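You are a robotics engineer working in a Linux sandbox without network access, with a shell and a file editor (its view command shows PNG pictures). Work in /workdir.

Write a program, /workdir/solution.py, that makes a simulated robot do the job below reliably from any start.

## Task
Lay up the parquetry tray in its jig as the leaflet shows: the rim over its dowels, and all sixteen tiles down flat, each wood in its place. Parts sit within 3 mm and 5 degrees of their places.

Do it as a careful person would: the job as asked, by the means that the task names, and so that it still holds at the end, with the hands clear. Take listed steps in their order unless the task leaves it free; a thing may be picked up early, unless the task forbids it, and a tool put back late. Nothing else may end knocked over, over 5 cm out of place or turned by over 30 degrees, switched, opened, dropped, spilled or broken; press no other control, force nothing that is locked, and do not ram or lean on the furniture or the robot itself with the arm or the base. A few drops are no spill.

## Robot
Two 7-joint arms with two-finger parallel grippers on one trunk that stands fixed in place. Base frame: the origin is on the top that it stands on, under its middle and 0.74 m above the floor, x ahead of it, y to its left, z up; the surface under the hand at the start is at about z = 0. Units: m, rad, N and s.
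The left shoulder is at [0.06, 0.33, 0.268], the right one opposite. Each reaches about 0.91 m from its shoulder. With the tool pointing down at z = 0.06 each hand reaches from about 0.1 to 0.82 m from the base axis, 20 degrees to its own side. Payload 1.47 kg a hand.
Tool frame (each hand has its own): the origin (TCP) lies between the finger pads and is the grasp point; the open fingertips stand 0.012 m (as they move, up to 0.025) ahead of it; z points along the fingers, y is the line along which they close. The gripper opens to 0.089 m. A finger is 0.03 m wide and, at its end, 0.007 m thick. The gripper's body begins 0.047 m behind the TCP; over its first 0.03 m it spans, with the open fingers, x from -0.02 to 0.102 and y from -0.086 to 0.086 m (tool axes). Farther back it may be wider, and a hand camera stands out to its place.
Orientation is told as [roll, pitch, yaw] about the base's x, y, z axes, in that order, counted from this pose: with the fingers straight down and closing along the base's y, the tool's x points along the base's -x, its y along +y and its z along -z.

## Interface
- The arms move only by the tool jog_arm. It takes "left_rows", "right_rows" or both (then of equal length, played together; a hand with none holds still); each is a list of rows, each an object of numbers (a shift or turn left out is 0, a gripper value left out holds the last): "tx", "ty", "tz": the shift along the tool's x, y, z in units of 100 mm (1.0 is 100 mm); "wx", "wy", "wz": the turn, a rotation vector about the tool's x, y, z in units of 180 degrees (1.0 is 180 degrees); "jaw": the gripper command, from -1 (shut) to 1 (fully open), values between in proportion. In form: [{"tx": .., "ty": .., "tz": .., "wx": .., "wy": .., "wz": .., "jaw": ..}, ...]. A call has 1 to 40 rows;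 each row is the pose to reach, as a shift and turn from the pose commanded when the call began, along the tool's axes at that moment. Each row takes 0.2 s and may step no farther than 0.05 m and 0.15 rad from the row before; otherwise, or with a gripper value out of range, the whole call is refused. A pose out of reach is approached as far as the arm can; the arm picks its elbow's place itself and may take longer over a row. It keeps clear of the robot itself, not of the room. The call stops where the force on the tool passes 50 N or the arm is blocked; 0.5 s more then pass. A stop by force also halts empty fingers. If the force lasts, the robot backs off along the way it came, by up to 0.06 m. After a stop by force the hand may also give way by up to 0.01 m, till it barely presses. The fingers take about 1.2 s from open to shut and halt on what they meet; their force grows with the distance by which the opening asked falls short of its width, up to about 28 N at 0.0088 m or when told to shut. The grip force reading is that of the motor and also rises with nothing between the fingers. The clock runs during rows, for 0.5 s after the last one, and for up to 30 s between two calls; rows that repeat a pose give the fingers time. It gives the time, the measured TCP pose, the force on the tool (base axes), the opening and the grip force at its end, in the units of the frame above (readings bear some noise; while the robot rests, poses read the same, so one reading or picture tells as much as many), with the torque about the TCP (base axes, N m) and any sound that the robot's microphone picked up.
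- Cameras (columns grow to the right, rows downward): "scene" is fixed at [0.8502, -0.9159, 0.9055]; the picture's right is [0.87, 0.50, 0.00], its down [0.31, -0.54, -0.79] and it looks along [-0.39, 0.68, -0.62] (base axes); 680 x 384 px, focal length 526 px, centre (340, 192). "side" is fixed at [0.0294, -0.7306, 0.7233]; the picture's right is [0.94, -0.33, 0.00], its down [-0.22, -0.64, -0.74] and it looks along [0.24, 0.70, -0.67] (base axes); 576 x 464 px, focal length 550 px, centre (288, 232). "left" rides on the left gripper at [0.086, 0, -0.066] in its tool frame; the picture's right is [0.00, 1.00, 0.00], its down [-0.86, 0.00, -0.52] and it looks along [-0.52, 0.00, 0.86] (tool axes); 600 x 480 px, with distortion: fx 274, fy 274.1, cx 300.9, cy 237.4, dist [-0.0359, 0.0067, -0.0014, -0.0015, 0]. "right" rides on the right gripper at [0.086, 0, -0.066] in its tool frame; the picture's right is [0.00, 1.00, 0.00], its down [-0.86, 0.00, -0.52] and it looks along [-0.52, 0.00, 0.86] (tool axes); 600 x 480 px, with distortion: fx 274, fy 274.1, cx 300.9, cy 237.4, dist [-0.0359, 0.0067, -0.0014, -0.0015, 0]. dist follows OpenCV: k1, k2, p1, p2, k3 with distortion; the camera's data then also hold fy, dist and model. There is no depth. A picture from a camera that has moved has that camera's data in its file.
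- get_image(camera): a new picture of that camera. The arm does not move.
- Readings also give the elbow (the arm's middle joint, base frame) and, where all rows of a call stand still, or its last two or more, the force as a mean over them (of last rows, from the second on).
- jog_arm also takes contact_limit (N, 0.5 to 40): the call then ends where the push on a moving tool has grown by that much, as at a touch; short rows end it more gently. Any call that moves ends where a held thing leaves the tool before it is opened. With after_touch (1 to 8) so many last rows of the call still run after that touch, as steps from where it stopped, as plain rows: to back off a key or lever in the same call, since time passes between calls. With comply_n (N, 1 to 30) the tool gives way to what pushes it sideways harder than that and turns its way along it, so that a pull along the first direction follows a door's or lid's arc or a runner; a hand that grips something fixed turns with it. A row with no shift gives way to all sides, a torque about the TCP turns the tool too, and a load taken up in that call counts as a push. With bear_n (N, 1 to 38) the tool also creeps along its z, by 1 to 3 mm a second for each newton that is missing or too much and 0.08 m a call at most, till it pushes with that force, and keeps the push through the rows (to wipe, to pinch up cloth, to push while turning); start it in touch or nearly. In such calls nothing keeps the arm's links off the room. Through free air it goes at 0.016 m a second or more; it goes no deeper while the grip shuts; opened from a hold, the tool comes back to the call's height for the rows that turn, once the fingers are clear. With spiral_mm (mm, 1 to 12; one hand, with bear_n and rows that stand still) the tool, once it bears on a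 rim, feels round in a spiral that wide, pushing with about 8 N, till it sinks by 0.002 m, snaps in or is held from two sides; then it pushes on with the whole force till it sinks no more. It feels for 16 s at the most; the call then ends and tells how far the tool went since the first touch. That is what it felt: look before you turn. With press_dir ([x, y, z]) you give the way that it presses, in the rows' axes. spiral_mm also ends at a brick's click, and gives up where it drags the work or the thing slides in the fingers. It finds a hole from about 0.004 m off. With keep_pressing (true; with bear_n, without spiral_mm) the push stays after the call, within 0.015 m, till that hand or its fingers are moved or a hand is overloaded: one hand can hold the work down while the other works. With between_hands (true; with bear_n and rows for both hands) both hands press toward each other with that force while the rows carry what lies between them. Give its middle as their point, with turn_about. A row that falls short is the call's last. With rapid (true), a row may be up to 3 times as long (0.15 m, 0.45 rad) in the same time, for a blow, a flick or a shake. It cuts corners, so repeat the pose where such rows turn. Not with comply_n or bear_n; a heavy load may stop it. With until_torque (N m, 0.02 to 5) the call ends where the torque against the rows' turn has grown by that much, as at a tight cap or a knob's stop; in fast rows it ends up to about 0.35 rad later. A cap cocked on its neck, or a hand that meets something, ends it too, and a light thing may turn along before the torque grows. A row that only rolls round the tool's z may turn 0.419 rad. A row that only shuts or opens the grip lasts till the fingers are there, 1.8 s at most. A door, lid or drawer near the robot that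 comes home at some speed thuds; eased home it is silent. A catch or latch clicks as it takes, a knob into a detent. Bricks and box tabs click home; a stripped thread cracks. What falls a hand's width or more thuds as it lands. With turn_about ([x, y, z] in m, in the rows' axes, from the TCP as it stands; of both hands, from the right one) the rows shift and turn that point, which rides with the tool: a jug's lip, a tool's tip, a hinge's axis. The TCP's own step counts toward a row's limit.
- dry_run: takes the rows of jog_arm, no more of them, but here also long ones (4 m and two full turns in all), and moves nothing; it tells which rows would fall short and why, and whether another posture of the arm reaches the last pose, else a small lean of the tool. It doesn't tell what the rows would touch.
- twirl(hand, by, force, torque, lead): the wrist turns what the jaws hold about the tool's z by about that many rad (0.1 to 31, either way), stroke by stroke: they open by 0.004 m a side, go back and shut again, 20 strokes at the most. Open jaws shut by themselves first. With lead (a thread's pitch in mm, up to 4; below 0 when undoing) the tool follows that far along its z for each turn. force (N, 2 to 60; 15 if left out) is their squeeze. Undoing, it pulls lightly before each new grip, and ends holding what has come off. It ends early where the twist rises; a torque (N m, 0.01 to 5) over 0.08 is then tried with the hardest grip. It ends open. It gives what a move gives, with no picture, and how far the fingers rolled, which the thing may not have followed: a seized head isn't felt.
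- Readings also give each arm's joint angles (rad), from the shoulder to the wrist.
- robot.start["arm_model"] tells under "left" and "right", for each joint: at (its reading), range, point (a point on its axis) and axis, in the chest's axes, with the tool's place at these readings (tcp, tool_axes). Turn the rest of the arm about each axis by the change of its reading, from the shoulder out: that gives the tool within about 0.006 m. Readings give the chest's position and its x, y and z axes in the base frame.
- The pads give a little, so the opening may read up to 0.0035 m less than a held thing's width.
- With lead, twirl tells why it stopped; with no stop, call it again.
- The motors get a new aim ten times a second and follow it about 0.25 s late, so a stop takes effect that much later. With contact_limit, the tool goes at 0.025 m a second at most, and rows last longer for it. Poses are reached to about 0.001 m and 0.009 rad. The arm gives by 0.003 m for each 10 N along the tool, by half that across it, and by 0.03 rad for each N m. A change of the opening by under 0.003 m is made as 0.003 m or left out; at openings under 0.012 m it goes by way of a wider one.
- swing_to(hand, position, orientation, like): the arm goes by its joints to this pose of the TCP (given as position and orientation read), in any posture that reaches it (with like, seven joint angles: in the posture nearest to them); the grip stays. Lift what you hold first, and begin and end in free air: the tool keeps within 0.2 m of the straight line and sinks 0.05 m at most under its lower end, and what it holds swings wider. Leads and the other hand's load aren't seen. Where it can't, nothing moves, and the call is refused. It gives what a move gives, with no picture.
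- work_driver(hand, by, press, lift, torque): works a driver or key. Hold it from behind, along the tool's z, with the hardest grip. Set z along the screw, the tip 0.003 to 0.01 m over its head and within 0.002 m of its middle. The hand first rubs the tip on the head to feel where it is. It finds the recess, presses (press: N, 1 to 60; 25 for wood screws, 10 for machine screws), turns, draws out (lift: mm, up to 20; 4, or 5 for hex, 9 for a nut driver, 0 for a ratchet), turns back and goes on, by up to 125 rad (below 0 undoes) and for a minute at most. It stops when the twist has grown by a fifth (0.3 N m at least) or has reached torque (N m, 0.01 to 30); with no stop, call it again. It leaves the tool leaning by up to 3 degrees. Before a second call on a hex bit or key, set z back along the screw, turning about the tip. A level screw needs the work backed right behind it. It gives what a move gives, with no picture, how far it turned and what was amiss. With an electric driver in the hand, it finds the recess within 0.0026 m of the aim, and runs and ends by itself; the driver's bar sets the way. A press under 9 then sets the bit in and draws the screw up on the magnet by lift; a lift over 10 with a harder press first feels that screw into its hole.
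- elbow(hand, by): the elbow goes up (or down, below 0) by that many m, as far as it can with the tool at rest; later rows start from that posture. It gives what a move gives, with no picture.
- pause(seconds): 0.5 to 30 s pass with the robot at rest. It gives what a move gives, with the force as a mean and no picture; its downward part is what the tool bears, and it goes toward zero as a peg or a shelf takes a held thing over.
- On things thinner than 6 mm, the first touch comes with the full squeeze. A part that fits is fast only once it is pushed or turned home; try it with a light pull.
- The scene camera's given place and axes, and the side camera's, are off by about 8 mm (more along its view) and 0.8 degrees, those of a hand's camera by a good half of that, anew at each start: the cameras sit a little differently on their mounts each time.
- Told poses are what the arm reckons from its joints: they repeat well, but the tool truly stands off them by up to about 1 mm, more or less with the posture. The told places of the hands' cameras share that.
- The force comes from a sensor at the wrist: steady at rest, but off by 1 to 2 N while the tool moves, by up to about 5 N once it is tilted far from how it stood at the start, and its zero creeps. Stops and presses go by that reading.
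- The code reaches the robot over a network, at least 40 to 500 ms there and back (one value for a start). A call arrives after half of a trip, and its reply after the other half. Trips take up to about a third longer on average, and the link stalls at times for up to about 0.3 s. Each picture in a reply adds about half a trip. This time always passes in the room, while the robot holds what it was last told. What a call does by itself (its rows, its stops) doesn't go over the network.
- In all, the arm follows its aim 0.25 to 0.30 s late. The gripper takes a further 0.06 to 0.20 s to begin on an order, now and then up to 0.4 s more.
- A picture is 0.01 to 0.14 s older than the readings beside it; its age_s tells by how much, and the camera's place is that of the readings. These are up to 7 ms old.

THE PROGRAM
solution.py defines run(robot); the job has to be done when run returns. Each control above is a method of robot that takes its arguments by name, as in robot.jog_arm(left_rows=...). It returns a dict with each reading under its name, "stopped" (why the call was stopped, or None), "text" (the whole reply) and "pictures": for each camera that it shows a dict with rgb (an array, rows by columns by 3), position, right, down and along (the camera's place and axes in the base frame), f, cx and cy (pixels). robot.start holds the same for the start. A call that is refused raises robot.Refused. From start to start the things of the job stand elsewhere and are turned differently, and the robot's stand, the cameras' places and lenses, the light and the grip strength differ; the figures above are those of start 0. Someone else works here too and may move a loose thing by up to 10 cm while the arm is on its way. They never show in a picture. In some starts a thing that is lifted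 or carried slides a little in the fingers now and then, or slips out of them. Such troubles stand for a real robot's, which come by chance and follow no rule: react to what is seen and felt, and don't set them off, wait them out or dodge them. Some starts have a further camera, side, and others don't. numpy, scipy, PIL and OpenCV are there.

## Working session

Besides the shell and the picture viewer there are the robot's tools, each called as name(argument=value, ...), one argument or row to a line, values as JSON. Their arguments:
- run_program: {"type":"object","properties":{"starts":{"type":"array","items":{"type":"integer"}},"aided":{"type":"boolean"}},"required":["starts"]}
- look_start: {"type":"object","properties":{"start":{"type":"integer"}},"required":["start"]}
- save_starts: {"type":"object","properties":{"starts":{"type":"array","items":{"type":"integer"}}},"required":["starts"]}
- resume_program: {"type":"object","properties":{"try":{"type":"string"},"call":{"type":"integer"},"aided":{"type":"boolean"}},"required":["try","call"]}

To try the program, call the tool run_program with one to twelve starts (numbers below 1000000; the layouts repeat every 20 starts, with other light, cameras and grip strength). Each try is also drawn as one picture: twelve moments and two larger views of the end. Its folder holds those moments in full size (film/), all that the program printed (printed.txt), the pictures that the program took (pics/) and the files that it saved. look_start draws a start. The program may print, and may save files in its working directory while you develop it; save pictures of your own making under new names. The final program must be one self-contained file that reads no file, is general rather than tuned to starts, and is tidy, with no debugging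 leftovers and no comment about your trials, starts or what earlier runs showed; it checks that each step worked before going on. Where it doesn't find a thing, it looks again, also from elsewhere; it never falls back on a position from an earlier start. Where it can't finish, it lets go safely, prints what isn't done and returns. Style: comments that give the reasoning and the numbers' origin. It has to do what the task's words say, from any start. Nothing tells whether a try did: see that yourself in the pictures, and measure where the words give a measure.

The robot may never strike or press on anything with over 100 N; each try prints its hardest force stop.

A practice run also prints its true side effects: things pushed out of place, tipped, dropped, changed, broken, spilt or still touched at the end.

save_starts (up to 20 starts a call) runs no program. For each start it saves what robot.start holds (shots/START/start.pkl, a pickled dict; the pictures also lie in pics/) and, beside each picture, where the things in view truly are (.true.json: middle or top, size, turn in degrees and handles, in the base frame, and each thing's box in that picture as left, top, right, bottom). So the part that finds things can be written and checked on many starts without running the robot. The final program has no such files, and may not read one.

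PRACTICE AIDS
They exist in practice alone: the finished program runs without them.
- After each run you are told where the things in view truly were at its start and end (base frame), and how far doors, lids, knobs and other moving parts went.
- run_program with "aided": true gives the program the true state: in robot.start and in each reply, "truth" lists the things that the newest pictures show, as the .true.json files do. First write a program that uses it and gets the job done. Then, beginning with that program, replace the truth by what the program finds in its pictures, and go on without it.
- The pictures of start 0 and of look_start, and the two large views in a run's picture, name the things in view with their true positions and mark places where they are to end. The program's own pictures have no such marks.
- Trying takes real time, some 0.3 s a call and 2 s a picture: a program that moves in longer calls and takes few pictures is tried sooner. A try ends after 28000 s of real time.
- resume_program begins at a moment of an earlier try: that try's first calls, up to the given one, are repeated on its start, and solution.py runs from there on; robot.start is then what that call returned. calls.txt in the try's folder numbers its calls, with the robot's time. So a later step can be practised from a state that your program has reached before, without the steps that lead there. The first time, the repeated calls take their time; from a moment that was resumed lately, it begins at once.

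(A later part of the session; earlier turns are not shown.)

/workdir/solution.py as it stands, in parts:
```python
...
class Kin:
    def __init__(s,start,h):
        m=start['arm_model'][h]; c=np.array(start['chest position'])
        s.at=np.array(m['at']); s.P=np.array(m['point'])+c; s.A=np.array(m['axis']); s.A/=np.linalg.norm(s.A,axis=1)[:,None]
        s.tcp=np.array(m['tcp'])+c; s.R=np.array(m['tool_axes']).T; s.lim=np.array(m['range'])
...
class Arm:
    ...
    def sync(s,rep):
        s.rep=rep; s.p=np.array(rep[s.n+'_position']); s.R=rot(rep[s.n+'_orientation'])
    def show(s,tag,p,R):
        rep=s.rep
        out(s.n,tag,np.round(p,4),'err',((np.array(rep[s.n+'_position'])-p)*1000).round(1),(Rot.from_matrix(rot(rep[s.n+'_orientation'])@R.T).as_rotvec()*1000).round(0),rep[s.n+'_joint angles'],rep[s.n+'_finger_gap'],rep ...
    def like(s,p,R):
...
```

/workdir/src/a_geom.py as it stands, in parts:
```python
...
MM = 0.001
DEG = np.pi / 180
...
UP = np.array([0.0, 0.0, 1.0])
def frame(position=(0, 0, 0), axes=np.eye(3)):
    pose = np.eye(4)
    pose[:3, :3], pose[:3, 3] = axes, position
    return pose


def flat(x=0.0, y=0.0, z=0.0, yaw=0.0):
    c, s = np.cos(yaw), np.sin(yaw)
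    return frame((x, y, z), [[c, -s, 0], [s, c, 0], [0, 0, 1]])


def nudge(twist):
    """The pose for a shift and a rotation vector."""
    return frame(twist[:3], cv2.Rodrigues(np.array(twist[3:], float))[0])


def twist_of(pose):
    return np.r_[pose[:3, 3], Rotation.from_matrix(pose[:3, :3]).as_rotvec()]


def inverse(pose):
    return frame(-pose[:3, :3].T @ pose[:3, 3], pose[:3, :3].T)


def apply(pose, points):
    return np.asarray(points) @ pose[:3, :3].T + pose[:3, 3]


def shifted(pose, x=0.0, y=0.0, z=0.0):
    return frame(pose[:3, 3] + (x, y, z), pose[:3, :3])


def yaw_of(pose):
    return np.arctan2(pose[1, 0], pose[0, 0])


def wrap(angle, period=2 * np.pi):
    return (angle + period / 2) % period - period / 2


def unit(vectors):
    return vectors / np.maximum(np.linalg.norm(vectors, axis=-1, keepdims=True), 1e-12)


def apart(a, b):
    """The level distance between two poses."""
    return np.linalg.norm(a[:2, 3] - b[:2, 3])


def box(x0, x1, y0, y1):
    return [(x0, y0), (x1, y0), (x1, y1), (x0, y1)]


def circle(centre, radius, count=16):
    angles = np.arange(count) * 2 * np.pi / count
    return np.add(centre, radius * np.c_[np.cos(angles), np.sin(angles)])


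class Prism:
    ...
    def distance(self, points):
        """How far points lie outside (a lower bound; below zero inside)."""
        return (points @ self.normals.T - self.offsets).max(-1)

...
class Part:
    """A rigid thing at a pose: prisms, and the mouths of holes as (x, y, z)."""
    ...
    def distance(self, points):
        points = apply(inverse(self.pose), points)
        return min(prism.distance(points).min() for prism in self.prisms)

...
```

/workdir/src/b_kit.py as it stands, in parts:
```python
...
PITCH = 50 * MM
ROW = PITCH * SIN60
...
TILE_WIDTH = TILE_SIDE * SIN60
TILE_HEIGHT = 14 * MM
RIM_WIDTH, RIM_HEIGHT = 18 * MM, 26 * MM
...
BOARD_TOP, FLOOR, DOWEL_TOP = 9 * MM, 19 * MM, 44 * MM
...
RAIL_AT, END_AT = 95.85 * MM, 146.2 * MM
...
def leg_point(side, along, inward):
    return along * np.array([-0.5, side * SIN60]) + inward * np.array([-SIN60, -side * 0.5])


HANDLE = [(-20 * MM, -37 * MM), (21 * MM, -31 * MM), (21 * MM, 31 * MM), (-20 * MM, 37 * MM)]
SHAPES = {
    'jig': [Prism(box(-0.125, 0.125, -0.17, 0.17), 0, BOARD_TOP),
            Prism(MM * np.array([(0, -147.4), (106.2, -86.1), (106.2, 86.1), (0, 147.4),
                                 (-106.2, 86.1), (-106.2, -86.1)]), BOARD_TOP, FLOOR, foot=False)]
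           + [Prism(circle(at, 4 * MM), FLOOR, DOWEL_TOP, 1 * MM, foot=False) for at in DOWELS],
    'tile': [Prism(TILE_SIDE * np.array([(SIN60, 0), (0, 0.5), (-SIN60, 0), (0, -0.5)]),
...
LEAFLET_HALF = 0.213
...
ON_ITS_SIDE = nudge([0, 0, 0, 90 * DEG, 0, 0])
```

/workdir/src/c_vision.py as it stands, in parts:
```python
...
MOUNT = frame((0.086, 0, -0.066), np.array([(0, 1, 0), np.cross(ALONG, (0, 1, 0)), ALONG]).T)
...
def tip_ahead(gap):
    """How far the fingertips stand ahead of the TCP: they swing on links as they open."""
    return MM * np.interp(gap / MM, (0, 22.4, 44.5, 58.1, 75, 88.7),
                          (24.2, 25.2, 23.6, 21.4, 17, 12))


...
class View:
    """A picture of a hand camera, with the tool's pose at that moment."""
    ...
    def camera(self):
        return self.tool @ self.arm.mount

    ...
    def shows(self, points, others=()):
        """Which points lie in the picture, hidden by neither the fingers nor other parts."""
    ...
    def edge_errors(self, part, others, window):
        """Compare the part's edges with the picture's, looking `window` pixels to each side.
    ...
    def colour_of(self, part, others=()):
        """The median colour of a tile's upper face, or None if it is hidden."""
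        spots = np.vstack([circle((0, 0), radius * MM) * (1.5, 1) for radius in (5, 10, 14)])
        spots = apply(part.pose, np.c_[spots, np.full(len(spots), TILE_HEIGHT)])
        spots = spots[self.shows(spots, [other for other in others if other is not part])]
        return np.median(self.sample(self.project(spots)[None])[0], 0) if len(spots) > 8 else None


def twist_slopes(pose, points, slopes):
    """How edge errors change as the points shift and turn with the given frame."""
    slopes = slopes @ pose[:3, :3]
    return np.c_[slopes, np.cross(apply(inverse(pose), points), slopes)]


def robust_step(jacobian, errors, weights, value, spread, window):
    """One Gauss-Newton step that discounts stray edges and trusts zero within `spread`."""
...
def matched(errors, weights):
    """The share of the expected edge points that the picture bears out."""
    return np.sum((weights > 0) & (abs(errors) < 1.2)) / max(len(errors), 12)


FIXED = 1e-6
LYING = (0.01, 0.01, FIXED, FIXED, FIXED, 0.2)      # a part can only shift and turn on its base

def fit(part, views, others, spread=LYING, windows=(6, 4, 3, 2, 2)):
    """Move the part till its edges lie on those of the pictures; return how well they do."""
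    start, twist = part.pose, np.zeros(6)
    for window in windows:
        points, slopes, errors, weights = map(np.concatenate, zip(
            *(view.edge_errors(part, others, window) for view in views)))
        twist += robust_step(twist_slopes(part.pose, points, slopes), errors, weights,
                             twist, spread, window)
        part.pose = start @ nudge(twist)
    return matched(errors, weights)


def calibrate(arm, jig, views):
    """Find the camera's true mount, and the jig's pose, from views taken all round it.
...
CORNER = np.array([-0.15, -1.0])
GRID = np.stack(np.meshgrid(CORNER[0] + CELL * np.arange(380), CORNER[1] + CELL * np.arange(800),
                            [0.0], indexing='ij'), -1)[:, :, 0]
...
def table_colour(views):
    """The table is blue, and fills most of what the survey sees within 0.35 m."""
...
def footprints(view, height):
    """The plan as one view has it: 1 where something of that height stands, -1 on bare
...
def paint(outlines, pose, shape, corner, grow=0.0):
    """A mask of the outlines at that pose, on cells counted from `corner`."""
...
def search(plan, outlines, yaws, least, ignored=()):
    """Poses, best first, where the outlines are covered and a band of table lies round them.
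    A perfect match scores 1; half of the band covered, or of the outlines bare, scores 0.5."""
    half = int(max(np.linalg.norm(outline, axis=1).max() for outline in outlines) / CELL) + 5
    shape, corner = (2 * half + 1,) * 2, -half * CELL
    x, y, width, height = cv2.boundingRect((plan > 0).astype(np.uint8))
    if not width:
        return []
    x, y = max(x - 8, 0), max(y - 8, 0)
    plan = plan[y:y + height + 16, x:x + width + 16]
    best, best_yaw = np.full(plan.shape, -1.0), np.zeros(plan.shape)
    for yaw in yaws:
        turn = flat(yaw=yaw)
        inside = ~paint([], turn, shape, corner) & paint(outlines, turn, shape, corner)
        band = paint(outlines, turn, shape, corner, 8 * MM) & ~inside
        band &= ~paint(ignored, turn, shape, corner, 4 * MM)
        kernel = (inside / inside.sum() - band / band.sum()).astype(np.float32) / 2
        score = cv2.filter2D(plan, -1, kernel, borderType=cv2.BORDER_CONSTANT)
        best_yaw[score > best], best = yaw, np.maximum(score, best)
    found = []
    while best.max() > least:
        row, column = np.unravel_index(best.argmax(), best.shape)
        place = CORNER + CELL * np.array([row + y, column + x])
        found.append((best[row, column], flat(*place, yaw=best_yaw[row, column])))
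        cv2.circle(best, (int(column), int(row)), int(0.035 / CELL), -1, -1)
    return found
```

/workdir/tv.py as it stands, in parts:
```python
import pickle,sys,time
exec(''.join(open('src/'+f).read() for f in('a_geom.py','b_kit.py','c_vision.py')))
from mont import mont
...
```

View /workdir/pics/a.png

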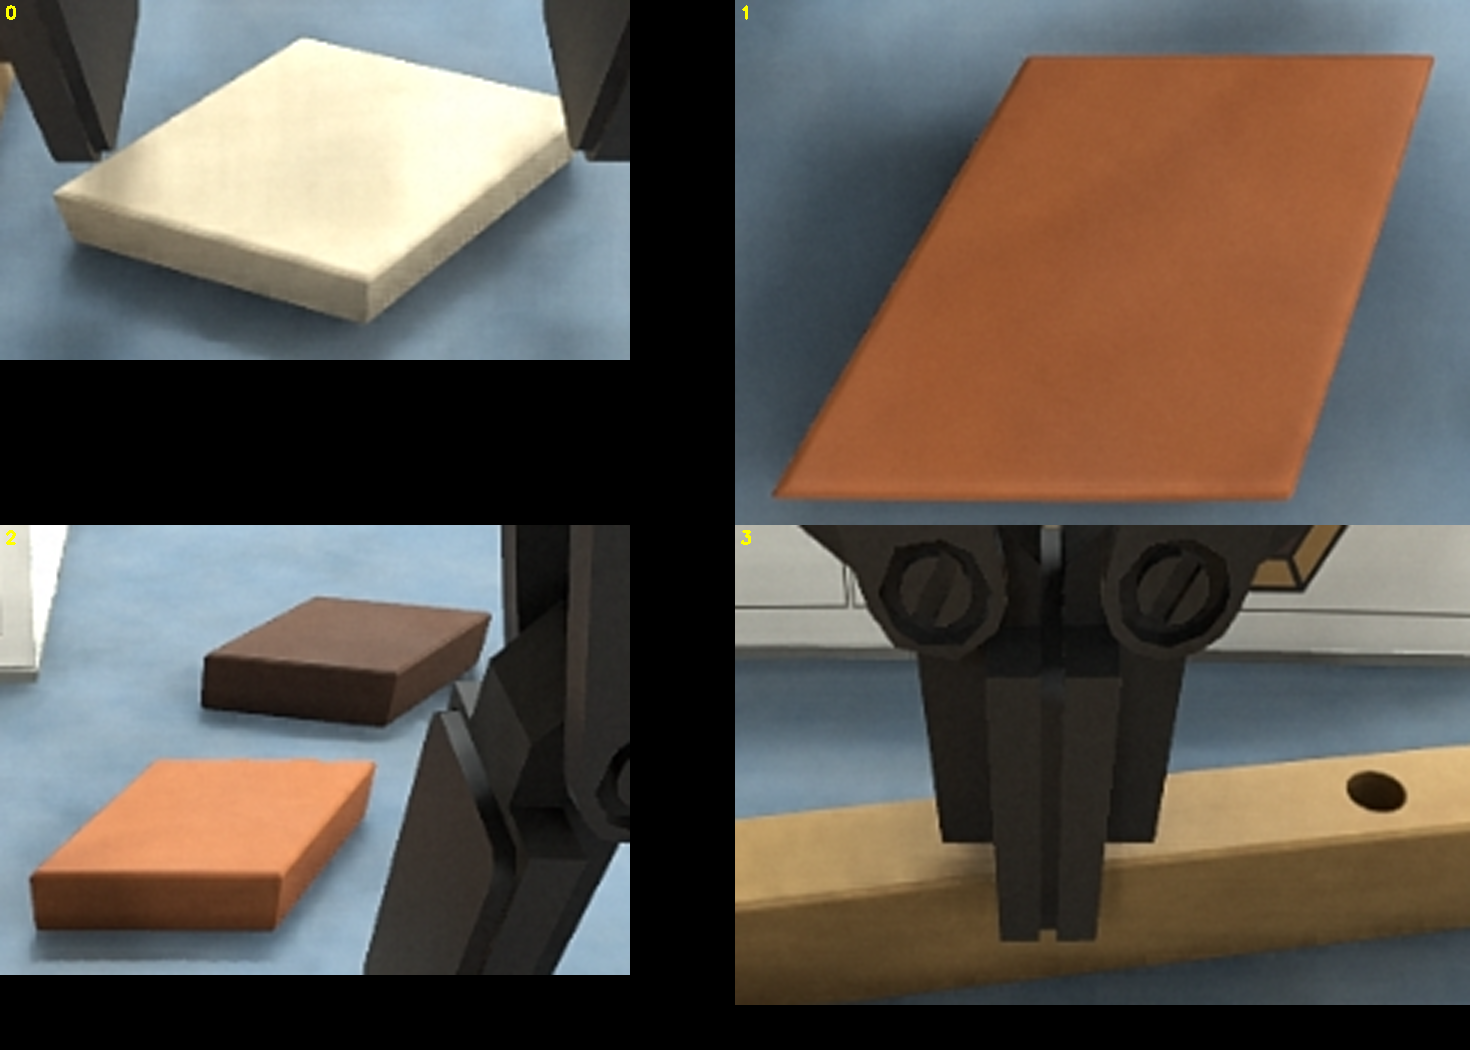

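```bash
cd /workdir && df -h /workdir | tail -1 && head -12 runs/003_start4/calls.txt | cut -c1-160 && cd src && python3 - <<'E'
s=open('c_vision.py').read()
s=s.replace('''def fit(part, views, others, spread=LYING, windows=(6, 4, 3, 2, 2)):
    """Move the part till its edges lie on those of the pictures; return how well they do."""
    start, twist = part.pose, np.zeros(6)
    for window in windows:
        points, slopes, errors, weights = map(np.concatenate, zip(
            *(view.edge_errors(part, others, window) for view in views)))
        twist += robust_step(twist_slopes(part.pose, points, slopes), errors, weights,
                             twist, spread, window)
        part.pose = start @ nudge(twist)
    return matched(errors, weights)
''','''def fit(part, view, others, spread=LYING, windows=(6, 4, 3, 2, 2), about=None):
    """Move the part till its edges lie on those of the picture; return how well they do.
    `spread` is how far it may shift and turn, in the frame `about` (its own by default)."""
    about = part.pose if about is None else about
    relative, twist = inverse(about) @ part.pose, np.zeros(6)
    for window in windows:
        points, slopes, errors, weights = view.edge_errors(part, others, window)
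        twist += robust_step(twist_slopes(about @ nudge(twist), points, slopes), errors, weights,
                             twist, spread, window)
        part.pose = about @ nudge(twist) @ relative
    return matched(errors, weights)
''')
s=s.replace("inside = ~paint([], turn, shape, corner) & paint(outlines, turn, shape, corner)","inside = paint(outlines, turn, shape, corner)")
open('c_vision.py','w').write(s)
E
cat >> b_kit.py <<'E'
RIM_PLACES = [('rail', flat(RAIL_AT, 0, FLOOR, 90 * DEG)),
              ('rail', flat(-RAIL_AT, 0, FLOOR, -90 * DEG)),
              ('end', flat(0, END_AT, FLOOR, 90 * DEG)),
              ('end', flat(0, -END_AT, FLOOR, -90 * DEG))]

# The pattern, as the leaflet's view from above has it, four tiles to each of its steps 4 to 7.
# Each line: the wood; the tile's middle, in pitches to the right and rows up; the wall that it
# slides home along, as the direction out along that wall and the direction into it (degrees
# on the leaflet, 0 to the right and 90 up); and how far out it has to meet that wall (mm).
# Tiles that end between two walls are fed in from a whole side's length away. The last two
# have no room to slide, and go straight down.
PATTERN = [
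    ('maple', -1.25, -1.5, 0, 270, 5), ('maple', -1.75, -0.5, 0, 270, 5),
    ('walnut', -1.75, 0.5, 0, 270, 5), ('walnut', -1.25, 1.5, 0, 90, 56),
    ('maple', -0.25, -1.5, 0, 270, 5), ('cherry', -1, 0, 60, 150, 5),
    ('walnut', -0.25, -0.5, 0, 270, 5), ('maple', -0.25, 0.5, 0, 270, 5),
    ('walnut', -0.25, 1.5, 0, 90, 56), ('cherry', 0.5, 1, 300, 210, 5),
    ('cherry', 0.5, -1, 60, 150, 5), ('walnut', 1.25, -1.5, 60, 330, 50),
    ('maple', 1.25, 1.5, 300, 30, 50), ('cherry', 2, 0, 240, 330, 2),
    ('maple', 1.25, -0.5, 120, 30, 0), ('walnut', 1.25, 0.5, 0, 90, 0),
]
# All tiles of one wood lie alike: the direction of their long diagonal on the leaflet.
GRAIN = {'walnut': 30, 'cherry': 90, 'maple': 150}


def direction(degrees):
    """A direction on the leaflet in the jig's frame: the leaflet's right is the jig's -y."""
    return np.array([np.sin(degrees * DEG), -np.cos(degrees * DEG), 0])


class Place:
    """Where a part belongs, in the jig's frame, and the way by which a tile slides there."""

    def __init__(self, kind, pose, wood=None, out=None, into=None, lead=0.0):
        self.kind, self.pose, self.wood = kind, pose, wood
        self.out, self.into, self.lead = out, into, lead

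    def __str__(self):
        x, y = self.pose[:2, 3] / MM
        return f'{self.wood or "rim"} {self.kind} at ({x:.0f}, {y:.0f}) mm in the jig'


PLACES = [Place(kind, pose) for kind, pose in RIM_PLACES] + [
    Place('tile', flat(up * ROW, -right * PITCH, FLOOR, (GRAIN[wood] - 90) * DEG), wood,
          direction(out), direction(into), lead * MM)
    for wood, right, up, out, into, lead in PATTERN]


E
cat > d_arm.py <<'E'
# ------------------------------------------------------------------------------ the arms

FULL_GAP = 88.7 * MM
DOWN = np.diag([1.0, -1.0, -1.0])       # the tool pointing down, its camera toward +x
TRAVEL_Z = 0.095    # TCP height at which a held part clears the rim and dowels by 20 mm
TOUCH = 4.0         # N: well above the sensor's 1 to 2 N of error in motion
# Near 180 degrees of twist the last joint reaches its end and the arm contorts. Pointing down,
# the hand gets no nearer to its own shoulder than 0.18 m; leaning, it gains the wrist's offset.
TWIST_LIMIT = 145 * DEG
NEAREST, FARTHEST, WRIST_HEIGHT = 0.187, 0.71, 0.22


class Trouble(Exception):
    """A step did not work out; it may be tried again from a fresh look."""


def hand_points(gap):
    """Points on the lower surfaces of the fingers, their links, the body and the camera."""
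    tip, half = tip_ahead(gap), gap / 2
    layers = [(0.015, half, tip), (0.015, half + 0.004, tip), (0.015, half + 0.0075, tip),
              (0.012, half + 0.016, tip - 0.012), (0.016, half + 0.03, tip - 0.035)]
    points = [(x, side * y, z) for width, y, z in layers for side in (1, -1)
              for x in np.linspace(-width, width, 7)]
    points += [(x, y, -0.047) for x in np.linspace(-0.02, 0.102, 8)
               for y in np.linspace(-0.086, 0.086, 9)]
    return np.array(points)


class Arm:
    def __init__(self, robot, name):
        self.robot, self.name = robot, name
        self.side = 1 if name == 'left' else -1
        first_joint = robot.start['arm_model'][name]['point'][0]
        self.shoulder = np.add(first_joint, robot.start['chest position'])[:2]
        self.mount, self.table, self.parked = MOUNT, None, False
        self.read(robot.start)
        self.aim = self.pose

    def read(self, reply):
        turn = Rotation.from_euler('xyz', reply[self.name + '_orientation']).as_matrix()
        self.pose = frame(reply[self.name + '_position'], turn @ np.diag([-1.0, 1.0, -1.0]))
        self.gap = reply[self.name + '_finger_gap']
        self.joints = reply[self.name + '_joint angles']
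        self.force = np.array(reply[self.name + '_ft_force'])

    def look(self):
        return View(self.robot.get_image(camera=self.name)['pictures'][self.name], self)

    # Poses are planned round the shoulder, where they part into what each joint does:
    # (bearing, radius, height, sideways tilt, lean of the wrist outward, twist).

    def polar(self, pose):
        x, y = pose[:2, 3] - self.shoulder
        bearing = np.arctan2(y, x)
        turn = Rotation.from_matrix(flat(yaw=-bearing)[:3, :3] @ pose[:3, :3] @ DOWN)
        return np.r_[bearing, np.hypot(x, y), pose[2, 3], turn.as_euler('XYZ')]

    def at(self, bearing, radius, height, tilt=0.0, lean=0.0, twist=0.0):
        turn = Rotation.from_euler('XYZ', (tilt, lean, twist)).as_matrix() @ DOWN
        return flat(*self.shoulder, yaw=bearing) @ frame((radius, 0, height), turn)

    def effort(self, pose):
        """How awkward a pose is for this arm: 0 if easy, infinite if beyond it."""
        _, radius, _, _, lean, twist = self.polar(pose)
        wrist = radius + WRIST_HEIGHT * np.sin(lean)
        if abs(twist) > TWIST_LIMIT or not NEAREST < wrist < FARTHEST:
            return np.inf
        return (twist / TWIST_LIMIT) ** 4 + ((wrist - 0.42) / 0.25) ** 4

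    def arc(self, start, end, radius=None):
        """Steps from one pose to another round the shoulder, by way of `radius` if given."""
        corners = [self.polar(start), self.polar(end)]
        if radius:
            corners[1:1] = [np.r_[corner[0], min(corner[1], radius), corner[2:]]
                            for corner in corners]
        poses = []
        for a, b in zip(corners, corners[1:]):
            bearing, out, up, tilt, lean, twist = b - a
            shift = np.linalg.norm((bearing * max(a[1], b[1]), out, up))
            turn = np.linalg.norm((bearing + twist, abs(tilt) + abs(lean)))
            count = int(np.ceil(max(shift / 0.045, turn / 0.135, abs(twist) / 0.2)))
            poses += [self.at(*(a + (b - a) * (i + 1) / count)) for i in range(count)]
        return poses or [end]

    def rows(self, poses, gap=None):
        rows = []
        for pose in poses:
            twist = twist_of(inverse(self.aim) @ pose) / np.repeat((0.1, np.pi), 3)
            rows.append(dict(zip(('tx', 'ty', 'tz', 'wx', 'wy', 'wz'), map(float, twist))))
            if gap is not None:
                rows[-1]['jaw'] = float(np.clip(2 * gap / FULL_GAP - 1, -1, 1))
        return {self.name + '_rows': rows}

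    def reaches(self, poses):
        """Whether the robot itself finds nothing against passing through these poses."""
        poses = poses[::-int(np.ceil(len(poses) / 30))][::-1]
        try:
            return 'fall short' not in self.robot.dry_run(**self.rows(poses))['text']
        except self.robot.Refused:
            return False

    def jog(self, poses, gap=None, **options):
        """Play the poses in one call; return why it was stopped, if it was."""
        self.parked = False
        reply = self.robot.jog_arm(**self.rows(poses, gap), **options)
        self.read(reply)
        # Rows count from the pose last commanded, which isn't told. It is the one asked for,
        # unless the call ended elsewhere; meeting the reading half way keeps errors from adding up.
        miss = twist_of(inverse(poses[-1]) @ self.pose)
        self.arrived = np.linalg.norm(miss[:3]) < 3 * MM and np.linalg.norm(miss[3:]) < 0.04
        self.aim = poses[-1] @ nudge(miss / 2) if self.arrived else self.pose
        return reply['stopped']

    def follow(self, poses, gap=None):
        """Go through free air. A call holds 40 rows, and turns of under half a circle."""
        while poses:
            turns = [np.linalg.norm(twist_of(inverse(self.aim) @ pose)[3:]) for pose in poses[:40]]
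            count = next((i for i, turn in enumerate(turns) if turn > 2.9), len(turns))
            stopped = self.jog(poses[:count], gap)
            if stopped or not self.arrived:
                raise Trouble(stopped or f'the {self.name} arm fell short')
            poses = poses[count:]

    def line(self, end, step=0.04, start=None):
        start = self.aim if start is None else start
        way = twist_of(inverse(start) @ end)
        count = int(max(np.linalg.norm(way[:3]) / step, np.linalg.norm(way[3:]) / 0.13)) + 1
        return [start @ nudge(way * (i + 1) / count) for i in range(count)]

    def feel(self, end, limit=TOUCH):
        """Go slowly to a pose; return whether the hand touched something on the way."""
        return bool(self.jog(self.line(end), contact_limit=limit))

    def set_gap(self, gap):
        self.jog([self.aim], gap)

    def rise(self, height=TRAVEL_Z):
        """The steps straight up to that height; the first is short, to part gently."""
        if self.aim[2, 3] > height - 2 * MM:
            return []
        first = shifted(self.aim, z=min(6 * MM, height - self.aim[2, 3]))
        return [first] + self.line(shifted(self.aim, z=height - self.aim[2, 3]), start=first)

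    def swing_home(self):
        """Go by the joints to the arm's own side, into a posture with the elbow straight up."""
        home = self.home()
        turn = Rotation.from_matrix(home[:3, :3] @ np.diag([-1.0, 1.0, -1.0])).as_euler('xyz')
        self.read(self.robot.swing_to(hand=self.name, position=home[:3, 3].tolist(),
                                      orientation=turn.tolist(),
                                      like=[-np.pi / 2, -0.45, 0, 2.1, 0, 1.45, 0]))
        self.aim, self.parked = self.pose, True

    def home(self):
        return self.at(self.side * np.pi / 2, 0.34, 0.34)


E
cat > e_job.py <<'E'
# ------------------------------------------------------------------------------- the job

WIDTH = {'tile': TILE_WIDTH, 'rail': RIM_WIDTH, 'end': RIM_WIDTH}
HEIGHT = {'tile': TILE_HEIGHT, 'rail': RIM_HEIGHT, 'end': RIM_HEIGHT}
APPROACH_ROOM = 14 * MM     # how much wider than a part the fingers open to go round it
RELEASE_ROOM = 5 * MM       # and to let it go
BEAR = 4.0                  # N on a tile's face: the fingertips then grip better than the floor
OVERSHOOT = 3 * MM          # the fingertips slip by this much once a tile has met a wall
# In a picture a wood's colour, over that of the table beside it (logarithms, red to blue).
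WOODS = {'maple': (0.6, 0.4, 0.15), 'cherry': (0.45, -0.3, -0.9), 'walnut': (-0.2, -0.7, -0.95)}
LEAFLET_STRIP = box(0, 0.025, -LEAFLET_HALF, LEAFLET_HALF)


def grip_at(kind, x, y, heading, tips):
    """The tool's pose on a part, with the fingertips that high above its lower face."""
    return flat(x, y, tips + tip_ahead(WIDTH[kind]), heading) @ frame(axes=DOWN)


def grips_of(kind, tips):
    """(cost, tool pose on the part) for each way to hold it across two parallel faces."""
    if kind == 'tile':
        spots = [(abs(along) / 0.01, along * np.cos(side), along * np.sin(side), side)
                 for side in (30 * DEG, -30 * DEG) for along in MM * np.array([0, 8, -8])]
    elif kind == 'rail':
        spots = [(abs(along) / 0.02, along, 0, 0) for along in MM * np.array([0, 25, -25, 55, -55])]
    else:
        spots = [(0, *leg_point(side, 62 * MM, RIM_WIDTH / 2), side * 120 * DEG)
                 for side in (1, -1)]
    return [(cost, grip_at(kind, x, y, heading + flip, tips))
            for cost, x, y, heading in spots for flip in (0, np.pi)]


def hover(pose):
    return shifted(pose, z=max(TRAVEL_Z - pose[2, 3], 0))


def clearance(points, parts):
    return min((part.distance(points) for part in parts), default=np.inf)


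def tile_points(pose):
    corners = SHAPES['tile'][0].outline
    outline = np.vstack([np.linspace(a, b, 12, endpoint=False)
                         for a, b in zip(corners, np.roll(corners, -1, 0))] + [np.zeros((1, 2))])
    return apply(pose, np.c_[outline, np.full(len(outline), TILE_HEIGHT / 2)])


class Job:
    def __init__(self, robot):
        self.robot = robot
        self.arms = [Arm(robot, 'left'), Arm(robot, 'right')]
        self.jig = self.leaflet = None
        self.loose = []     # the parts that lie about, as last seen
        self.laid = {}      # place: pose in the jig's frame

    # ---- what is where

    def tray(self):
        """The parts laid so far, in the base frame."""
        return [Part(place.kind, self.jig.pose @ pose, place.wood)
                for place, pose in self.laid.items()]

    def things(self, but=None):
        parts = [self.jig, self.leaflet] + self.tray() + self.loose
        return [part for part in parts if part is not None and part is not but]

    def survey_views(self, arm):
        """Three pictures from high up, from the arm's far side round to the other arm."""
        views = []
        for bearing in (65, 10, -45):
            self.go(arm, arm.at(arm.side * bearing * DEG, 0.3, 0.37, lean=-20 * DEG), FULL_GAP)
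            views.append(arm.look())
        return views

    def find_jig(self, views):
        plans = [footprints(view, BOARD_TOP) for view in views]
        plan = sum(plans) / np.maximum(sum(plan != 0 for plan in plans), 1)
        found = search(plan, [SHAPES['jig'][0].outline], np.arange(-90, 90, 2) * DEG, 0.55)
        if not found:
            raise Trouble('the jig is not to be seen')
        self.jig = Part('jig', found[0][1])
        yaws = yaw_of(self.jig.pose) + np.arange(-40, 41, 2) * DEG
        behind = box(0.025, 0.05, -0.3, 0.3)
        found = [pose for _, pose in search(plan, [LEAFLET_STRIP], yaws, 0.55, [behind])
                 if 0.17 < apply(inverse(self.jig.pose), pose[:3, 3])[0] < 0.45]
        if found:
            self.leaflet = Part('leaflet', found[0] @ flat(-12 * MM) @ ON_ITS_SIDE)

    def calibrate_camera(self, arm, far_views):
        views = []
        for twist, out, aside, height in ((-100, 0, 40, 0.17), (0, 30, 0, 0.12),
                                          (100, 0, -40, 0.17)):
            bearing, radius = arm.polar(self.jig.pose @ frame(axes=DOWN))[:2]
            self.go(arm, arm.at(bearing + aside * MM / radius, max(radius + out * MM, 0.21),
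                                height, twist=twist * DEG))
            views.append(arm.look())
        quality = calibrate(arm, self.jig, views + far_views)
        log('calibrated', arm.name, quality, twist_of(inverse(MOUNT) @ arm.mount) / MM,
            self.jig.pose[:2, 3] / MM, yaw_of(self.jig.pose) / MM)
        if quality < 0.6:
            raise Trouble(f'the {arm.name} camera could not be calibrated')

    def note(self, view):
        """Bring the list of loose parts up to date with what a picture shows."""
        fixed = paint([SHAPES['jig'][0].outline], self.jig.pose, GRID.shape[:2], CORNER, 3 * MM)
        plans = {height: footprints(view, height) * ~fixed for height in set(HEIGHT.values())}
        seen = []
        for kind, yaws, ignored in (('end', np.arange(0, 360, 4), [HANDLE]),
                                    ('rail', np.arange(0, 180, 3), []),
                                    ('tile', np.arange(0, 180, 6), [])):
            if sum(place.kind == kind for place in PLACES if place not in self.laid) == 0:
                continue
            outlines = [prism.outline for prism in SHAPES[kind]]
            for score, pose in search(plans[HEIGHT[kind]], outlines, yaws * DEG, 0.6, ignored):
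                seen.append((score, Part(kind, pose)))
        others = [self.jig] + self.tray() + [part for _, part in seen]
        fresh = []
        for score, part in sorted(seen, key=lambda item: -item[0]):
            quality = fit(part, view, others)
            if part.kind == 'rail':
                turned = Part('rail', part.pose @ flat(yaw=np.pi))
                rest = [other for other in others if other is not part]
                other_quality = fit(turned, view, rest)
                if other_quality > quality:
                    part.pose, quality = turned.pose, other_quality
            if part.kind == 'tile':
                colour = view.colour_of(part, others)
                if colour is None:
                    continue
                colour = np.log((colour + 4) / (view.arm.table + 4))
                part.wood = min(WOODS, key=lambda wood: np.linalg.norm(colour - WOODS[wood]))
            part.range = apart(view.camera, part.pose) / 2 + view.camera[2, 3]
            log('  seen', part.wood or part.kind, part.pose[:2, 3] / MM, yaw_of(part.pose) / DEG,
                score, quality, colour if part.wood else '') if VERBOSE else None
            if quality > 0.55 and all(apart(part.pose, other.pose) > 0.025 for other in fresh):
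                fresh.append(part)
        for old in list(self.loose):
            twin = next((part for part in fresh if apart(part.pose, old.pose) < 0.025), None)
            if twin is None:
                mask = paint([prism.outline for prism in old.prisms], old.pose, GRID.shape[:2],
                             CORNER)
                if np.mean(plans[HEIGHT[old.kind]][mask] < -0.5) > 0.4:
                    self.loose.remove(old)
                continue
            fresh.remove(twin)
            if twin.range < old.range or apart(twin.pose, old.pose) > 5 * MM:
                vars(old).update(vars(twin))
        self.loose += fresh

    def prepare(self):
        for arm in self.arms:
            arm.follow(arm.rise(0.35))
        for arm in self.arms:
            arm.swing_home()
        surveys = [self.survey_views(arm) for arm in self.arms]
        for arm, views in zip(self.arms, surveys):
            arm.table = table_colour(views)
        self.find_jig(surveys[0] + surveys[1])
        for arm, views in reversed(list(zip(self.arms, surveys))):
            self.calibrate_camera(arm, views)
        for view in surveys[0] + surveys[1]:
            self.note(view)
        log('loose', [(part.wood or part.kind, *np.round(part.pose[:2, 3] / MM).tolist())
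                      for part in self.loose])

    # ---- moving about

    def route(self, arm, start, end, load=np.zeros((0, 3))):
        """Steps from one raised pose to another that keep clear of the leaflet, or None."""
        points = np.vstack([hand_points(FULL_GAP), load])
        for radius in (None, 0.42, 0.3):
            poses = arm.arc(start, end, radius)
            if self.leaflet is None or all(self.leaflet.distance(apply(pose, points)) > 0
                                           for pose in poses):
                return poses
        return None

    def park(self, arm):
        if not arm.parked:
            self.go(arm, arm.home())
            # Moves by the tool let the elbow wander sideways, which the third joint shows.
            if abs(arm.joints[2]) > 0.25:
                arm.swing_home()
            arm.parked = True

    def make_room_for(self, arm):
        for other in self.arms:
            if other is not arm and not arm.busy_parking:
                other.busy_parking = True
                self.park(other)
                other.busy_parking = False

    def go(self, arm, pose, gap=None, load=np.zeros((0, 3))):
        """Rise, and travel to a raised pose."""
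        self.make_room_for(arm)
        poses = arm.rise()
        way = self.route(arm, poses[-1] if poses else arm.aim, pose, load)
        if way is None:
            raise Trouble('the leaflet is in the way')
        if gap is not None and poses:
            arm.follow(poses)
            poses = []
        arm.follow(poses + way, gap)

    def can_pass(self, arm, stations):
        """Whether the arm can visit these poses in turn, from above."""
        self.make_room_for(arm)
        poses, last = arm.rise(), hover(arm.aim)
        for station in stations:
            way = self.route(arm, last, hover(station))
            if way is None:
                return False
            poses += way[::-2][::-1] + [station, hover(station)]
            last = hover(station)
        return arm.reaches(poses)

    # ---- planning

    def set_downs(self, place):
        """(cost, pose in the jig's frame, grip) for each way to set a part down for a place."""
        if place.kind != 'tile':
            return [(cost, place.pose, grip) for cost, grip in grips_of(place.kind, 8 * MM)]
        walls = [Part(other.kind, other.pose) for other in self.laid]
        fingers = hand_points(TILE_WIDTH + RELEASE_ROOM)
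        if not place.lead:
            return [(cost, place.pose, grip) for cost, grip in grips_of('tile', 7 * MM)
                    if clearance(apply(shifted(place.pose, z=8 * MM) @ grip, fingers), walls)
                    > 0.9 * MM]
        entry = shifted(place.pose, *(place.lead * place.out - 1 * MM * place.into))
        found = []
        for i, j in itertools.product(range(-14, 15), repeat=2):
            pose = shifted(place.pose, *(PITCH / 8 * (i * direction(0) + j * direction(60))))
            if apart(pose, entry) > 0.075 or abs(pose[0, 3]) > 0.07 or abs(pose[1, 3]) > 0.1:
                continue
            room = clearance(tile_points(pose), walls)
            way = np.linspace(pose[:3, 3], entry[:3, 3], 8) - pose[:3, 3]
            if room < 0.2 * MM or clearance(np.vstack(
                    [tile_points(pose) + step for step in way]), walls) < -0.2 * MM:
                continue
            for cost, grip in grips_of('tile', 2.5 * MM):
                finger_room = clearance(apply(pose @ grip, fingers), walls)
                if finger_room > 1.5 * MM:
                    tight = max(4 * MM - room, 0) + max(4 * MM - finger_room, 0)
                    found.append((cost + apart(pose, entry) / 0.02 + tight / MM, pose, grip))
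        return found

    def plan_transfer(self, place, set_downs):
        """The easiest (arm, part, grip, pose to set it down at) for a place, or None."""
        options = []
        turns = (0, np.pi) if place.kind == 'tile' else (0,)
        for arm in self.arms:
            ends = {}
            for (cost, pose, grip), turn in itertools.product(set_downs, turns):
                pose = pose @ flat(yaw=turn)
                # Turned half round, a tile needs its grip turned too, to have the same room.
                grip = flat(yaw=turn) @ grip
                cost += arm.effort(self.jig.pose @ pose @ grip)
                if cost < np.inf:
                    ends.setdefault(grip.round(4).__add__(0.0).tobytes(), []).append(
                        (cost, pose, grip))
            for part in self.loose:
                if (part.kind, part.wood) != (place.kind, place.wood):
                    continue
                fingers = hand_points(WIDTH[part.kind] + APPROACH_ROOM)
                for choices in ends.values():
                    start = part.pose @ choices[0][2]
                    effort = arm.effort(start) + 0.5 * arm.parked + (part is not self.wanted)
                    if effort == np.inf:
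                        continue
                    room = clearance(apply(start, fingers), self.things(but=part))
                    if room > 2 * MM:
                        effort += max(6 * MM - room, 0) / (2 * MM)
                        options += [(effort + cost, arm, part, grip, pose)
                                    for cost, pose, grip in choices]
        options.sort(key=lambda option: option[0])
        refused = set()
        for cost, arm, part, grip, pose in options:
            stations = [part.pose @ grip, self.jig.pose @ pose @ grip]
            keys = [(arm.name, station.round(3).tobytes()) for station in stations]
            if refused.intersection(keys):
                continue
            if self.can_pass(arm, stations):
                return arm, part, grip, pose
            refused.add(keys[1] if self.can_pass(arm, stations[:1]) else keys[0])
        return None

    # ---- steps

    def pick(self, place):
        """Take up a part for the place; return the arm, the part in it, and where it goes."""
        set_downs, self.wanted = self.set_downs(place), None
        for _ in range(6):
            plan = self.plan_transfer(place, set_downs)
            if plan is None:
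                self.pull_out(place)
                continue
            arm, part, grip, goal = plan
            self.wanted, width = part, WIDTH[part.kind]
            self.go(arm, hover(part.pose @ grip), width + APPROACH_ROOM)
            part.range = np.inf
            self.note(arm.look())
            log('hover', arm.name, part.wood or part.kind, part.pose[:2, 3] / MM, part.range,
                twist_of(inverse(arm.pose) @ hover(part.pose @ grip)) / MM)
            if part.range == np.inf and part in self.loose:
                self.loose.remove(part)
            if part in self.loose and apart(arm.pose, part.pose @ grip) < 6 * MM:
                break
        else:
            raise Trouble('no part for it could be reached')
        target = part.pose @ grip
        arm.follow(arm.line(shifted(target, z=HEIGHT[part.kind] + 4 * MM)))
        if arm.feel(target):
            raise Trouble('the fingers met something on the way down')
        arm.set_gap(width - 10 * MM if part.kind == 'tile' else 0)
        log('gripped', arm.gap / MM, arm.force)
        if not width - 4.5 * MM < arm.gap < width + 2 * MM:
            arm.set_gap(width + APPROACH_ROOM)
            raise Trouble('the fingers did not close on the part')
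        self.loose.remove(part)
        return arm, part, grip, goal

    def sight_jig(self, view, hiding=()):
        """Measure the jig anew, so that this arm's own small errors drop out."""
        before = self.jig.pose
        quality = fit(self.jig, view, self.tray() + list(hiding),
                      (1 * MM, 1 * MM, FIXED, FIXED, FIXED, 5e-3), (4, 3, 2, 2))
        log('jig', quality, twist_of(inverse(before) @ self.jig.pose)[[0, 1, 5]] / MM)

    def carry(self, arm, part, grip, goal):
        """Bring the part over its goal; return how it truly sits in the fingers."""
        load = apply(inverse(grip), np.vstack([prism.start for prism in part.prisms]))
        self.go(arm, hover(self.jig.pose @ goal @ grip), load=load)
        view = arm.look()
        part.pose = arm.pose @ inverse(grip)
        quality = fit(part, view, (), (3 * MM, 0.5 * MM, 2 * MM, 0.01, 0.05, 0.01),
                      (8, 6, 4, 3, 2, 2), arm.pose)
        log('in hand', quality, twist_of(inverse(arm.pose) @ part.pose @ grip) / MM, arm.gap / MM)
        if quality < 0.5:
            raise Trouble('the part is not in the fingers as it should be')
        self.sight_jig(view, [part])
        return inverse(part.pose) @ arm.pose

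    def line_up(self, arm, pose):
        """Go to a pose more exactly than one move does: the joints settle up to 1 mm off."""
        arm.follow(arm.line(pose))
        for _ in range(3):
            miss = twist_of(inverse(arm.pose) @ pose)
            log('  line up', miss / MM)
            if np.hypot(*miss[:2]) < 0.5 * MM and abs(miss[5]) < 7e-3:
                break
            arm.follow([arm.aim @ nudge(miss)])

    def seat_rim(self, arm, place, grip):
        """Lower a rail or an end over its dowels."""
        # An end meets the rails' mitres before its dowels, so it keeps a little to the outside.
        seated = self.jig.pose @ place.pose @ flat(0.3 * MM * (place.kind == 'end')) @ grip
        self.line_up(arm, shifted(seated, z=RIM_HEIGHT + 3 * MM))
        arm.feel(shifted(arm.aim, z=seated[2, 3] - arm.aim[2, 3] - 2 * MM), 8)
        log('rim down', (arm.pose[:3, 3] - seated[:3, 3]) / MM, arm.force)
        if arm.pose[2, 3] - seated[2, 3] > 1.5 * MM:
            arm.jog([arm.aim] * 3, bear_n=12, spiral_mm=3)
            log('spiral', (arm.pose[:3, 3] - seated[:3, 3]) / MM, arm.force)
        arm.set_gap(RIM_WIDTH + 2 * RELEASE_ROOM)
        arm.follow(arm.rise())
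        view = arm.look()
        part = Part(place.kind, self.jig.pose @ place.pose)
        quality = fit(part, view, self.tray(), (2 * MM, 2 * MM, 3 * MM, 0.01, 0.05, 0.02))
        log('rim seen', quality, twist_of(inverse(self.jig.pose @ place.pose) @ part.pose) / MM)
        self.laid[place] = place.pose

    def set_down(self, arm, place, grip, goal):
        seated = self.jig.pose @ goal @ grip
        walls = [Part(other.kind, other.pose) for other in self.laid]
        if clearance(tile_points(goal), walls) < 2 * MM:
            self.line_up(arm, shifted(seated, z=RIM_HEIGHT + 3 * MM))
            seated = shifted(arm.aim, z=seated[2, 3] - arm.aim[2, 3])
        else:
            arm.follow(arm.line(shifted(seated, z=RIM_HEIGHT + 3 * MM)))
        arm.feel(shifted(seated, z=-2 * MM), 6)
        log('tile down', (arm.pose[:3, 3] - (self.jig.pose @ goal @ grip)[:3, 3]) / MM, arm.force)
        arm.set_gap(TILE_WIDTH + RELEASE_ROOM)

    def fingertip_poses(self, arm, spots, top):
        """(effort, poses) for ways to press the shut fingertips on these spots in turn."""
        _, radius, *_ = min((arm.polar(flat(*spot[:2]) @ frame(axes=DOWN)) for spot in spots),
                            key=lambda polar: polar[1])
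        bearing = arm.polar(flat(*spots[0][:2]) @ frame(axes=DOWN))[0]
        lean = np.arcsin(np.clip((NEAREST + 3 * MM - radius) / WRIST_HEIGHT, 0, 0.5))
        found = []
        for twist in ([0.0] if lean else
                      [wrap(yaw_of(arm.aim) - bearing)] + list(np.arange(-120, 121, 30) * DEG)):
            axes = arm.at(bearing, 0, 0, 0, lean, twist)[:3, :3]
            # Leaning, the fingertips touch with their outer edge.
            tip = axes @ (0.015 * (lean > 0), 0, tip_ahead(0))
            poses = [frame(np.r_[spot[:2], top] - tip, axes) for spot in spots]
            effort = max(arm.effort(pose) for pose in poses) + 4 * lean + 2 * arm.parked
            found.append((effort + abs(wrap(yaw_of(poses[0]) - yaw_of(arm.aim))) / 2, poses))
        return found

    def slide(self, tile, spots):
        """Press the shut fingertips on a tile's face, and draw it through the spots."""
        top = tile.pose[2, 3] + TILE_HEIGHT
        options = [(effort, arm, poses) for arm in self.arms
                   for effort, poses in self.fingertip_poses(arm, spots, top) if effort < np.inf]
        for _, arm, poses in sorted(options, key=lambda option: option[0]):
            points = np.vstack([apply(shifted(pose, z=2 * MM), hand_points(0)) for pose in poses])
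            if clearance(points, self.things(but=tile)) > 0.5 * MM and self.can_pass(
                    arm, [poses[0], poses[-1]]):
                break
        else:
            raise Trouble('the tile can not be reached to slide it')
        above = shifted(poses[0], z=16 * MM)
        if apart(arm.aim, above) < 0.03 and not arm.parked:
            arm.follow(arm.rise(above[2, 3]))
        else:
            self.go(arm, hover(above))
        arm.follow(arm.line(above), 0)
        if arm.gap > 3 * MM:
            arm.set_gap(0)
        touched = arm.feel(shifted(poses[0], z=-4 * MM), 3)
        height = arm.pose[2, 3] - poses[0][2, 3]
        log('touch', touched, height / MM, arm.force)
        if not touched:
            raise Trouble('the fingertips did not find the tile')
        steps, last = [arm.aim] * 2, arm.aim
        for pose in poses[1:]:
            pose = shifted(pose, z=last[2, 3] - pose[2, 3])
            steps += arm.line(pose, 8 * MM, last) + [pose]
            last = pose
        press = (-UP @ arm.aim[:3, :3]).tolist()
        stopped = arm.jog(steps, bear_n=BEAR, press_dir=press)
        log('slid', stopped, (arm.pose[:3, 3] - poses[-1][:3, 3]) / MM, arm.force, len(steps))
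        arm.aim = arm.pose
        arm.follow(arm.rise())
        return arm

    def slide_home(self, place, pose):
        """Slide a tile that lies at `pose` in the jig's frame to its wall and along it."""
        start, home = pose[:3, 3], place.pose[:3, 3]
        lead = np.clip((start - home) @ place.out, 0, place.lead)
        lead = place.lead if apart(pose, place.pose) > 12 * MM else lead
        spots = [start, home + lead * place.out - 1 * MM * place.into,
                 home + lead * place.out + 2 * MM * place.into,
                 home - OVERSHOOT * place.out + 2.5 * MM * place.into,
                 home - OVERSHOOT * place.out + (OVERSHOOT + 1 * MM) * place.into]
        spots = apply(self.jig.pose, np.array(spots) - 3 * MM * place.into + 2 * MM * place.out)
        return self.slide(Part('tile', self.jig.pose @ pose), spots)

    def lay(self, place):
        log('==', place)
        arm, part, grip, goal = self.pick(place)
        log('goal', (goal[:2, 3] - place.pose[:2, 3]) / MM, grip[:3, 3] / MM)
        grip = self.carry(arm, part, grip, goal)
        if place.kind != 'tile':
            return self.seat_rim(arm, place, grip)
        self.set_down(arm, place, grip, goal)
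        pose = goal
        for _ in range(3):
            arm = self.slide_home(place, pose)
            view = arm.look()
            tile = Part('tile', self.jig.pose @ place.pose)
            self.sight_jig(view, [tile])
            quality = fit(tile, view, self.tray(), windows=(8, 6, 4, 3, 2, 2))
            pose = inverse(self.jig.pose) @ tile.pose
            miss = pose[:3, 3] - place.pose[:3, 3]
            log('tile seen', quality, miss @ place.out / MM, miss @ place.into / MM,
                wrap(yaw_of(pose) - yaw_of(place.pose)) / DEG)
            if quality < 0.5:
                raise Trouble('the tile is not where it should be')
            if np.linalg.norm(miss) < 1.8 * MM:
                break
        self.laid[place] = pose

    def pull_out(self, place):
        """Slide a tile that lies too near to the robot to be gripped out to where it can be."""
        tiles = [part for part in self.loose if (part.kind, part.wood) == ('tile', place.wood)]
        options = []
        for tile in tiles:
            arm = min(self.arms, key=lambda arm: np.linalg.norm(tile.pose[:2, 3] - arm.shoulder))
            others = self.things(but=tile)
            for heading, length in itertools.product(np.arange(-180, 180, 15) * DEG,
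                                                     np.arange(0.03, 0.2, 0.015)):
                way = length * np.array([np.cos(heading), np.sin(heading), 0])
                end = shifted(tile.pose, *way)
                bearing, radius = arm.polar(end @ frame(axes=DOWN))[:2]
                swept = np.vstack([tile_points(tile.pose) + way * k for k in np.linspace(.2, 1, 9)])
                if (radius > NEAREST + 0.025 and abs(bearing) < 80 * DEG
                        and way[:2] @ (tile.pose[:2, 3] - arm.shoulder) > 0
                        and clearance(swept, others) > 4 * MM):
                    room = clearance(tile_points(end), others)
                    options.append((length + 5 * max(0.025 - room, 0), arm, tile, way))
        if not options:
            raise Trouble('no part for it can be reached')
        _, arm, tile, way = min(options, key=lambda option: option[0])
        log('pull out', tile.pose[:2, 3] / MM, way / MM)
        spot = tile.pose[:3, 3] + 8 * MM * unit(way)
        arm = self.slide(tile, [spot, spot + way])
        tile.pose, tile.range = shifted(tile.pose, *way), np.inf
        self.note(arm.look())

    def run(self):
        self.prepare()
        for place in PLACES:
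            self.lay(place)
        for arm in self.arms:
            self.park(arm)


Arm.busy_parking = False


def run(robot):
    Job(robot).run()
E
cat > z_dev.py <<'E'


# ---- dev shim
import pickle, time, traceback, os
VERBOSE = True
np.set_printoptions(precision=2, suppress=True, linewidth=200)
_F = open(os.environ.get('LOGFILE', 'log.txt'), 'w')
_S = {'t': 0, 'n': 0, 'pic': 0}
def log(*a):
    print('%4d %6.1f' % (_S['n'], _S['t']), *[('%.2f' % x) if isinstance(x, (float, np.floating)) else x for x in a], file=_F, flush=True)
class _Rec:
    def __init__(s, r):
        s.r = r; s.start = r.start; s.Refused = r.Refused; s.f = open('rec.pkl', 'wb') if not os.environ.get('LOGFILE') else open(os.devnull, 'wb'); s.dump('start', {}, r.start)
    def dump(s, name, kw, rep):
        if isinstance(rep, dict):
            rep = dict(rep); rep['pictures'] = {c: {k: v for k, v in p.items() if k != 'rgb'} for c, p in (rep.get('pictures') or {}).items()}
        pickle.dump((name, kw, rep), s.f); s.f.flush()
    def __getattr__(s, name):
        def call(**kw):
            _S['n'] += 1
            try: rep = getattr(s.r, name)(**kw)
            except s.Refused as e:
                s.dump(name, kw, str(e)); log('REFUSED', name, e); raise
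            s.dump(name, kw, rep); _S['t'] = rep.get('time_s', _S['t'])
            if name == 'dry_run' and 'short' in rep['text']: log('  dry', rep['text'][:130])
            if name == 'jog_arm' and rep['stopped'] and 'as much as was asked' not in rep['stopped']: log('STOPPED', rep['stopped'])
            return rep
        return call
_run = run
def run(robot):
    try: _run(_Rec(robot))
    except Exception:
        log(traceback.format_exc()); print(traceback.format_exc()[-300:])
E
cd .. && cat > build.sh <<'E'
#!/bin/bash
cd /workdir; cat src/a_geom.py src/b_kit.py src/c_vision.py src/d_arm.py src/e_job.py $1 src/z_dev.py > solution.py; python3 -m py_compile solution.py && wc -l solution.py
E
chmod +x build.sh; ./build.sh
```

```text
/dev/vda        252G  1.7G   80G   3% /
1 0.2 s dry_run
2 0.5 s dry_run
3 2.2 s jog_arm
4 2.5 s get_image
5 4.5 s jog_arm
6 4.7 s get_image
7 6.8 s jog_arm
8 7.1 s get_image
9 8.8 s jog_arm
10 9.1 s get_image
11 11.2 s jog_arm
12 11.5 s get_image
1220 solution.py
```

run_program(
  starts=[4],
)

```text
start 4: the program ran to its end; ended at 111 s after 59 calls; force stops 0; side effects: none; picture: runs/006_start4/film.png
truly, at the start (base frame, m): rim rail middle [0.487, 0.107, 0.013], turned -111.0 degrees; rim end middle [0.221, -0.483, 0.013], turned -72.0 degrees; rim rail middle [0.477, -0.094, 0.013], turned -82.0 degrees; rim end middle [0.231, 0.463, 0.013], turned 89.0 degrees; maple tile middle [0.465, 0.242, 0.007], turned -121.0 degrees; maple tile middle [0.381, -0.229, 0.007], turned -78.0 degrees; maple tile middle [0.386, 0.334, 0.007], turned -120.0 degrees; maple tile middle [0.185, -0.233, 0.007], turned -68.0 degrees; maple tile middle [0.307, 0.242, 0.007], turned -120.0 degrees; maple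 tile middle [0.386, -0.334, 0.007], turned -57.0 degrees; walnut tile middle [0.127, 0.207, 0.007], turned -111.0 degrees; walnut tile middle [0.474, 0.366, 0.007], turned -153.0 degrees; walnut tile middle [0.166, 0.339, 0.007], turned -134.0 degrees; walnut tile middle [0.307, -0.339, 0.007], turned -65.0 degrees; walnut tile middle [0.551, -0.283, 0.007], turned -71.0 degrees; walnut tile middle [0.386, 0.242, 0.007], turned -119.0 degrees
truly, at the end (base frame, m): rim rail middle [0.406, 0.0, 0.032], turned 90.0 degrees; rim end middle [0.221, -0.483, 0.013], turned -72.0 degrees; rim rail middle [0.509, -0.143, 0.013], turned -83.0 degrees; rim end middle [0.231, 0.463, 0.013], turned 89.0 degrees; maple tile middle [0.465, 0.242, 0.007], turned -121.0 degrees; maple tile middle [0.381, -0.229, 0.007], turned -78.0 degrees; maple tile middle [0.386, 0.334, 0.007], turned -120.0 degrees; maple tile middle [0.185, -0.233, 0.007], turned -68.0 degrees; maple tile middle [0.307, 0.242, 0.007], turned -120.0 degrees; maple tile middle [0.386, -0.334, 0.007], turned -57.0 degrees; walnut tile middle [0.127, 0.207, 0.007], turned -111.0 degrees; walnut tile middle [0.474, 0.366, 0.007], turned -153.0 degrees; walnut tile middle [0.166, 0.339, 0.007], turned -134.0 degrees; walnut tile middle [0.307, -0.339, 0.007], turned -65.0 degrees; walnut tile middle [0.551, -0.283, 0.007], turned -71.0 degrees; walnut tile middle [0.386, 0.242, 0.007], turned -119.0 degrees
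= self.pick(place)
                            ~~~~~~~~~^^^^^^^
  File "solution.py", line 969, in pick
    self.pull_out(place)
    ~~~~~~~~~~~~~^^^^^^^
  File "solution.py", line 1167, in pull_out
    raise Trouble('no part for it can be reached')
<run_path>.Trouble: no part for it can be reached
```

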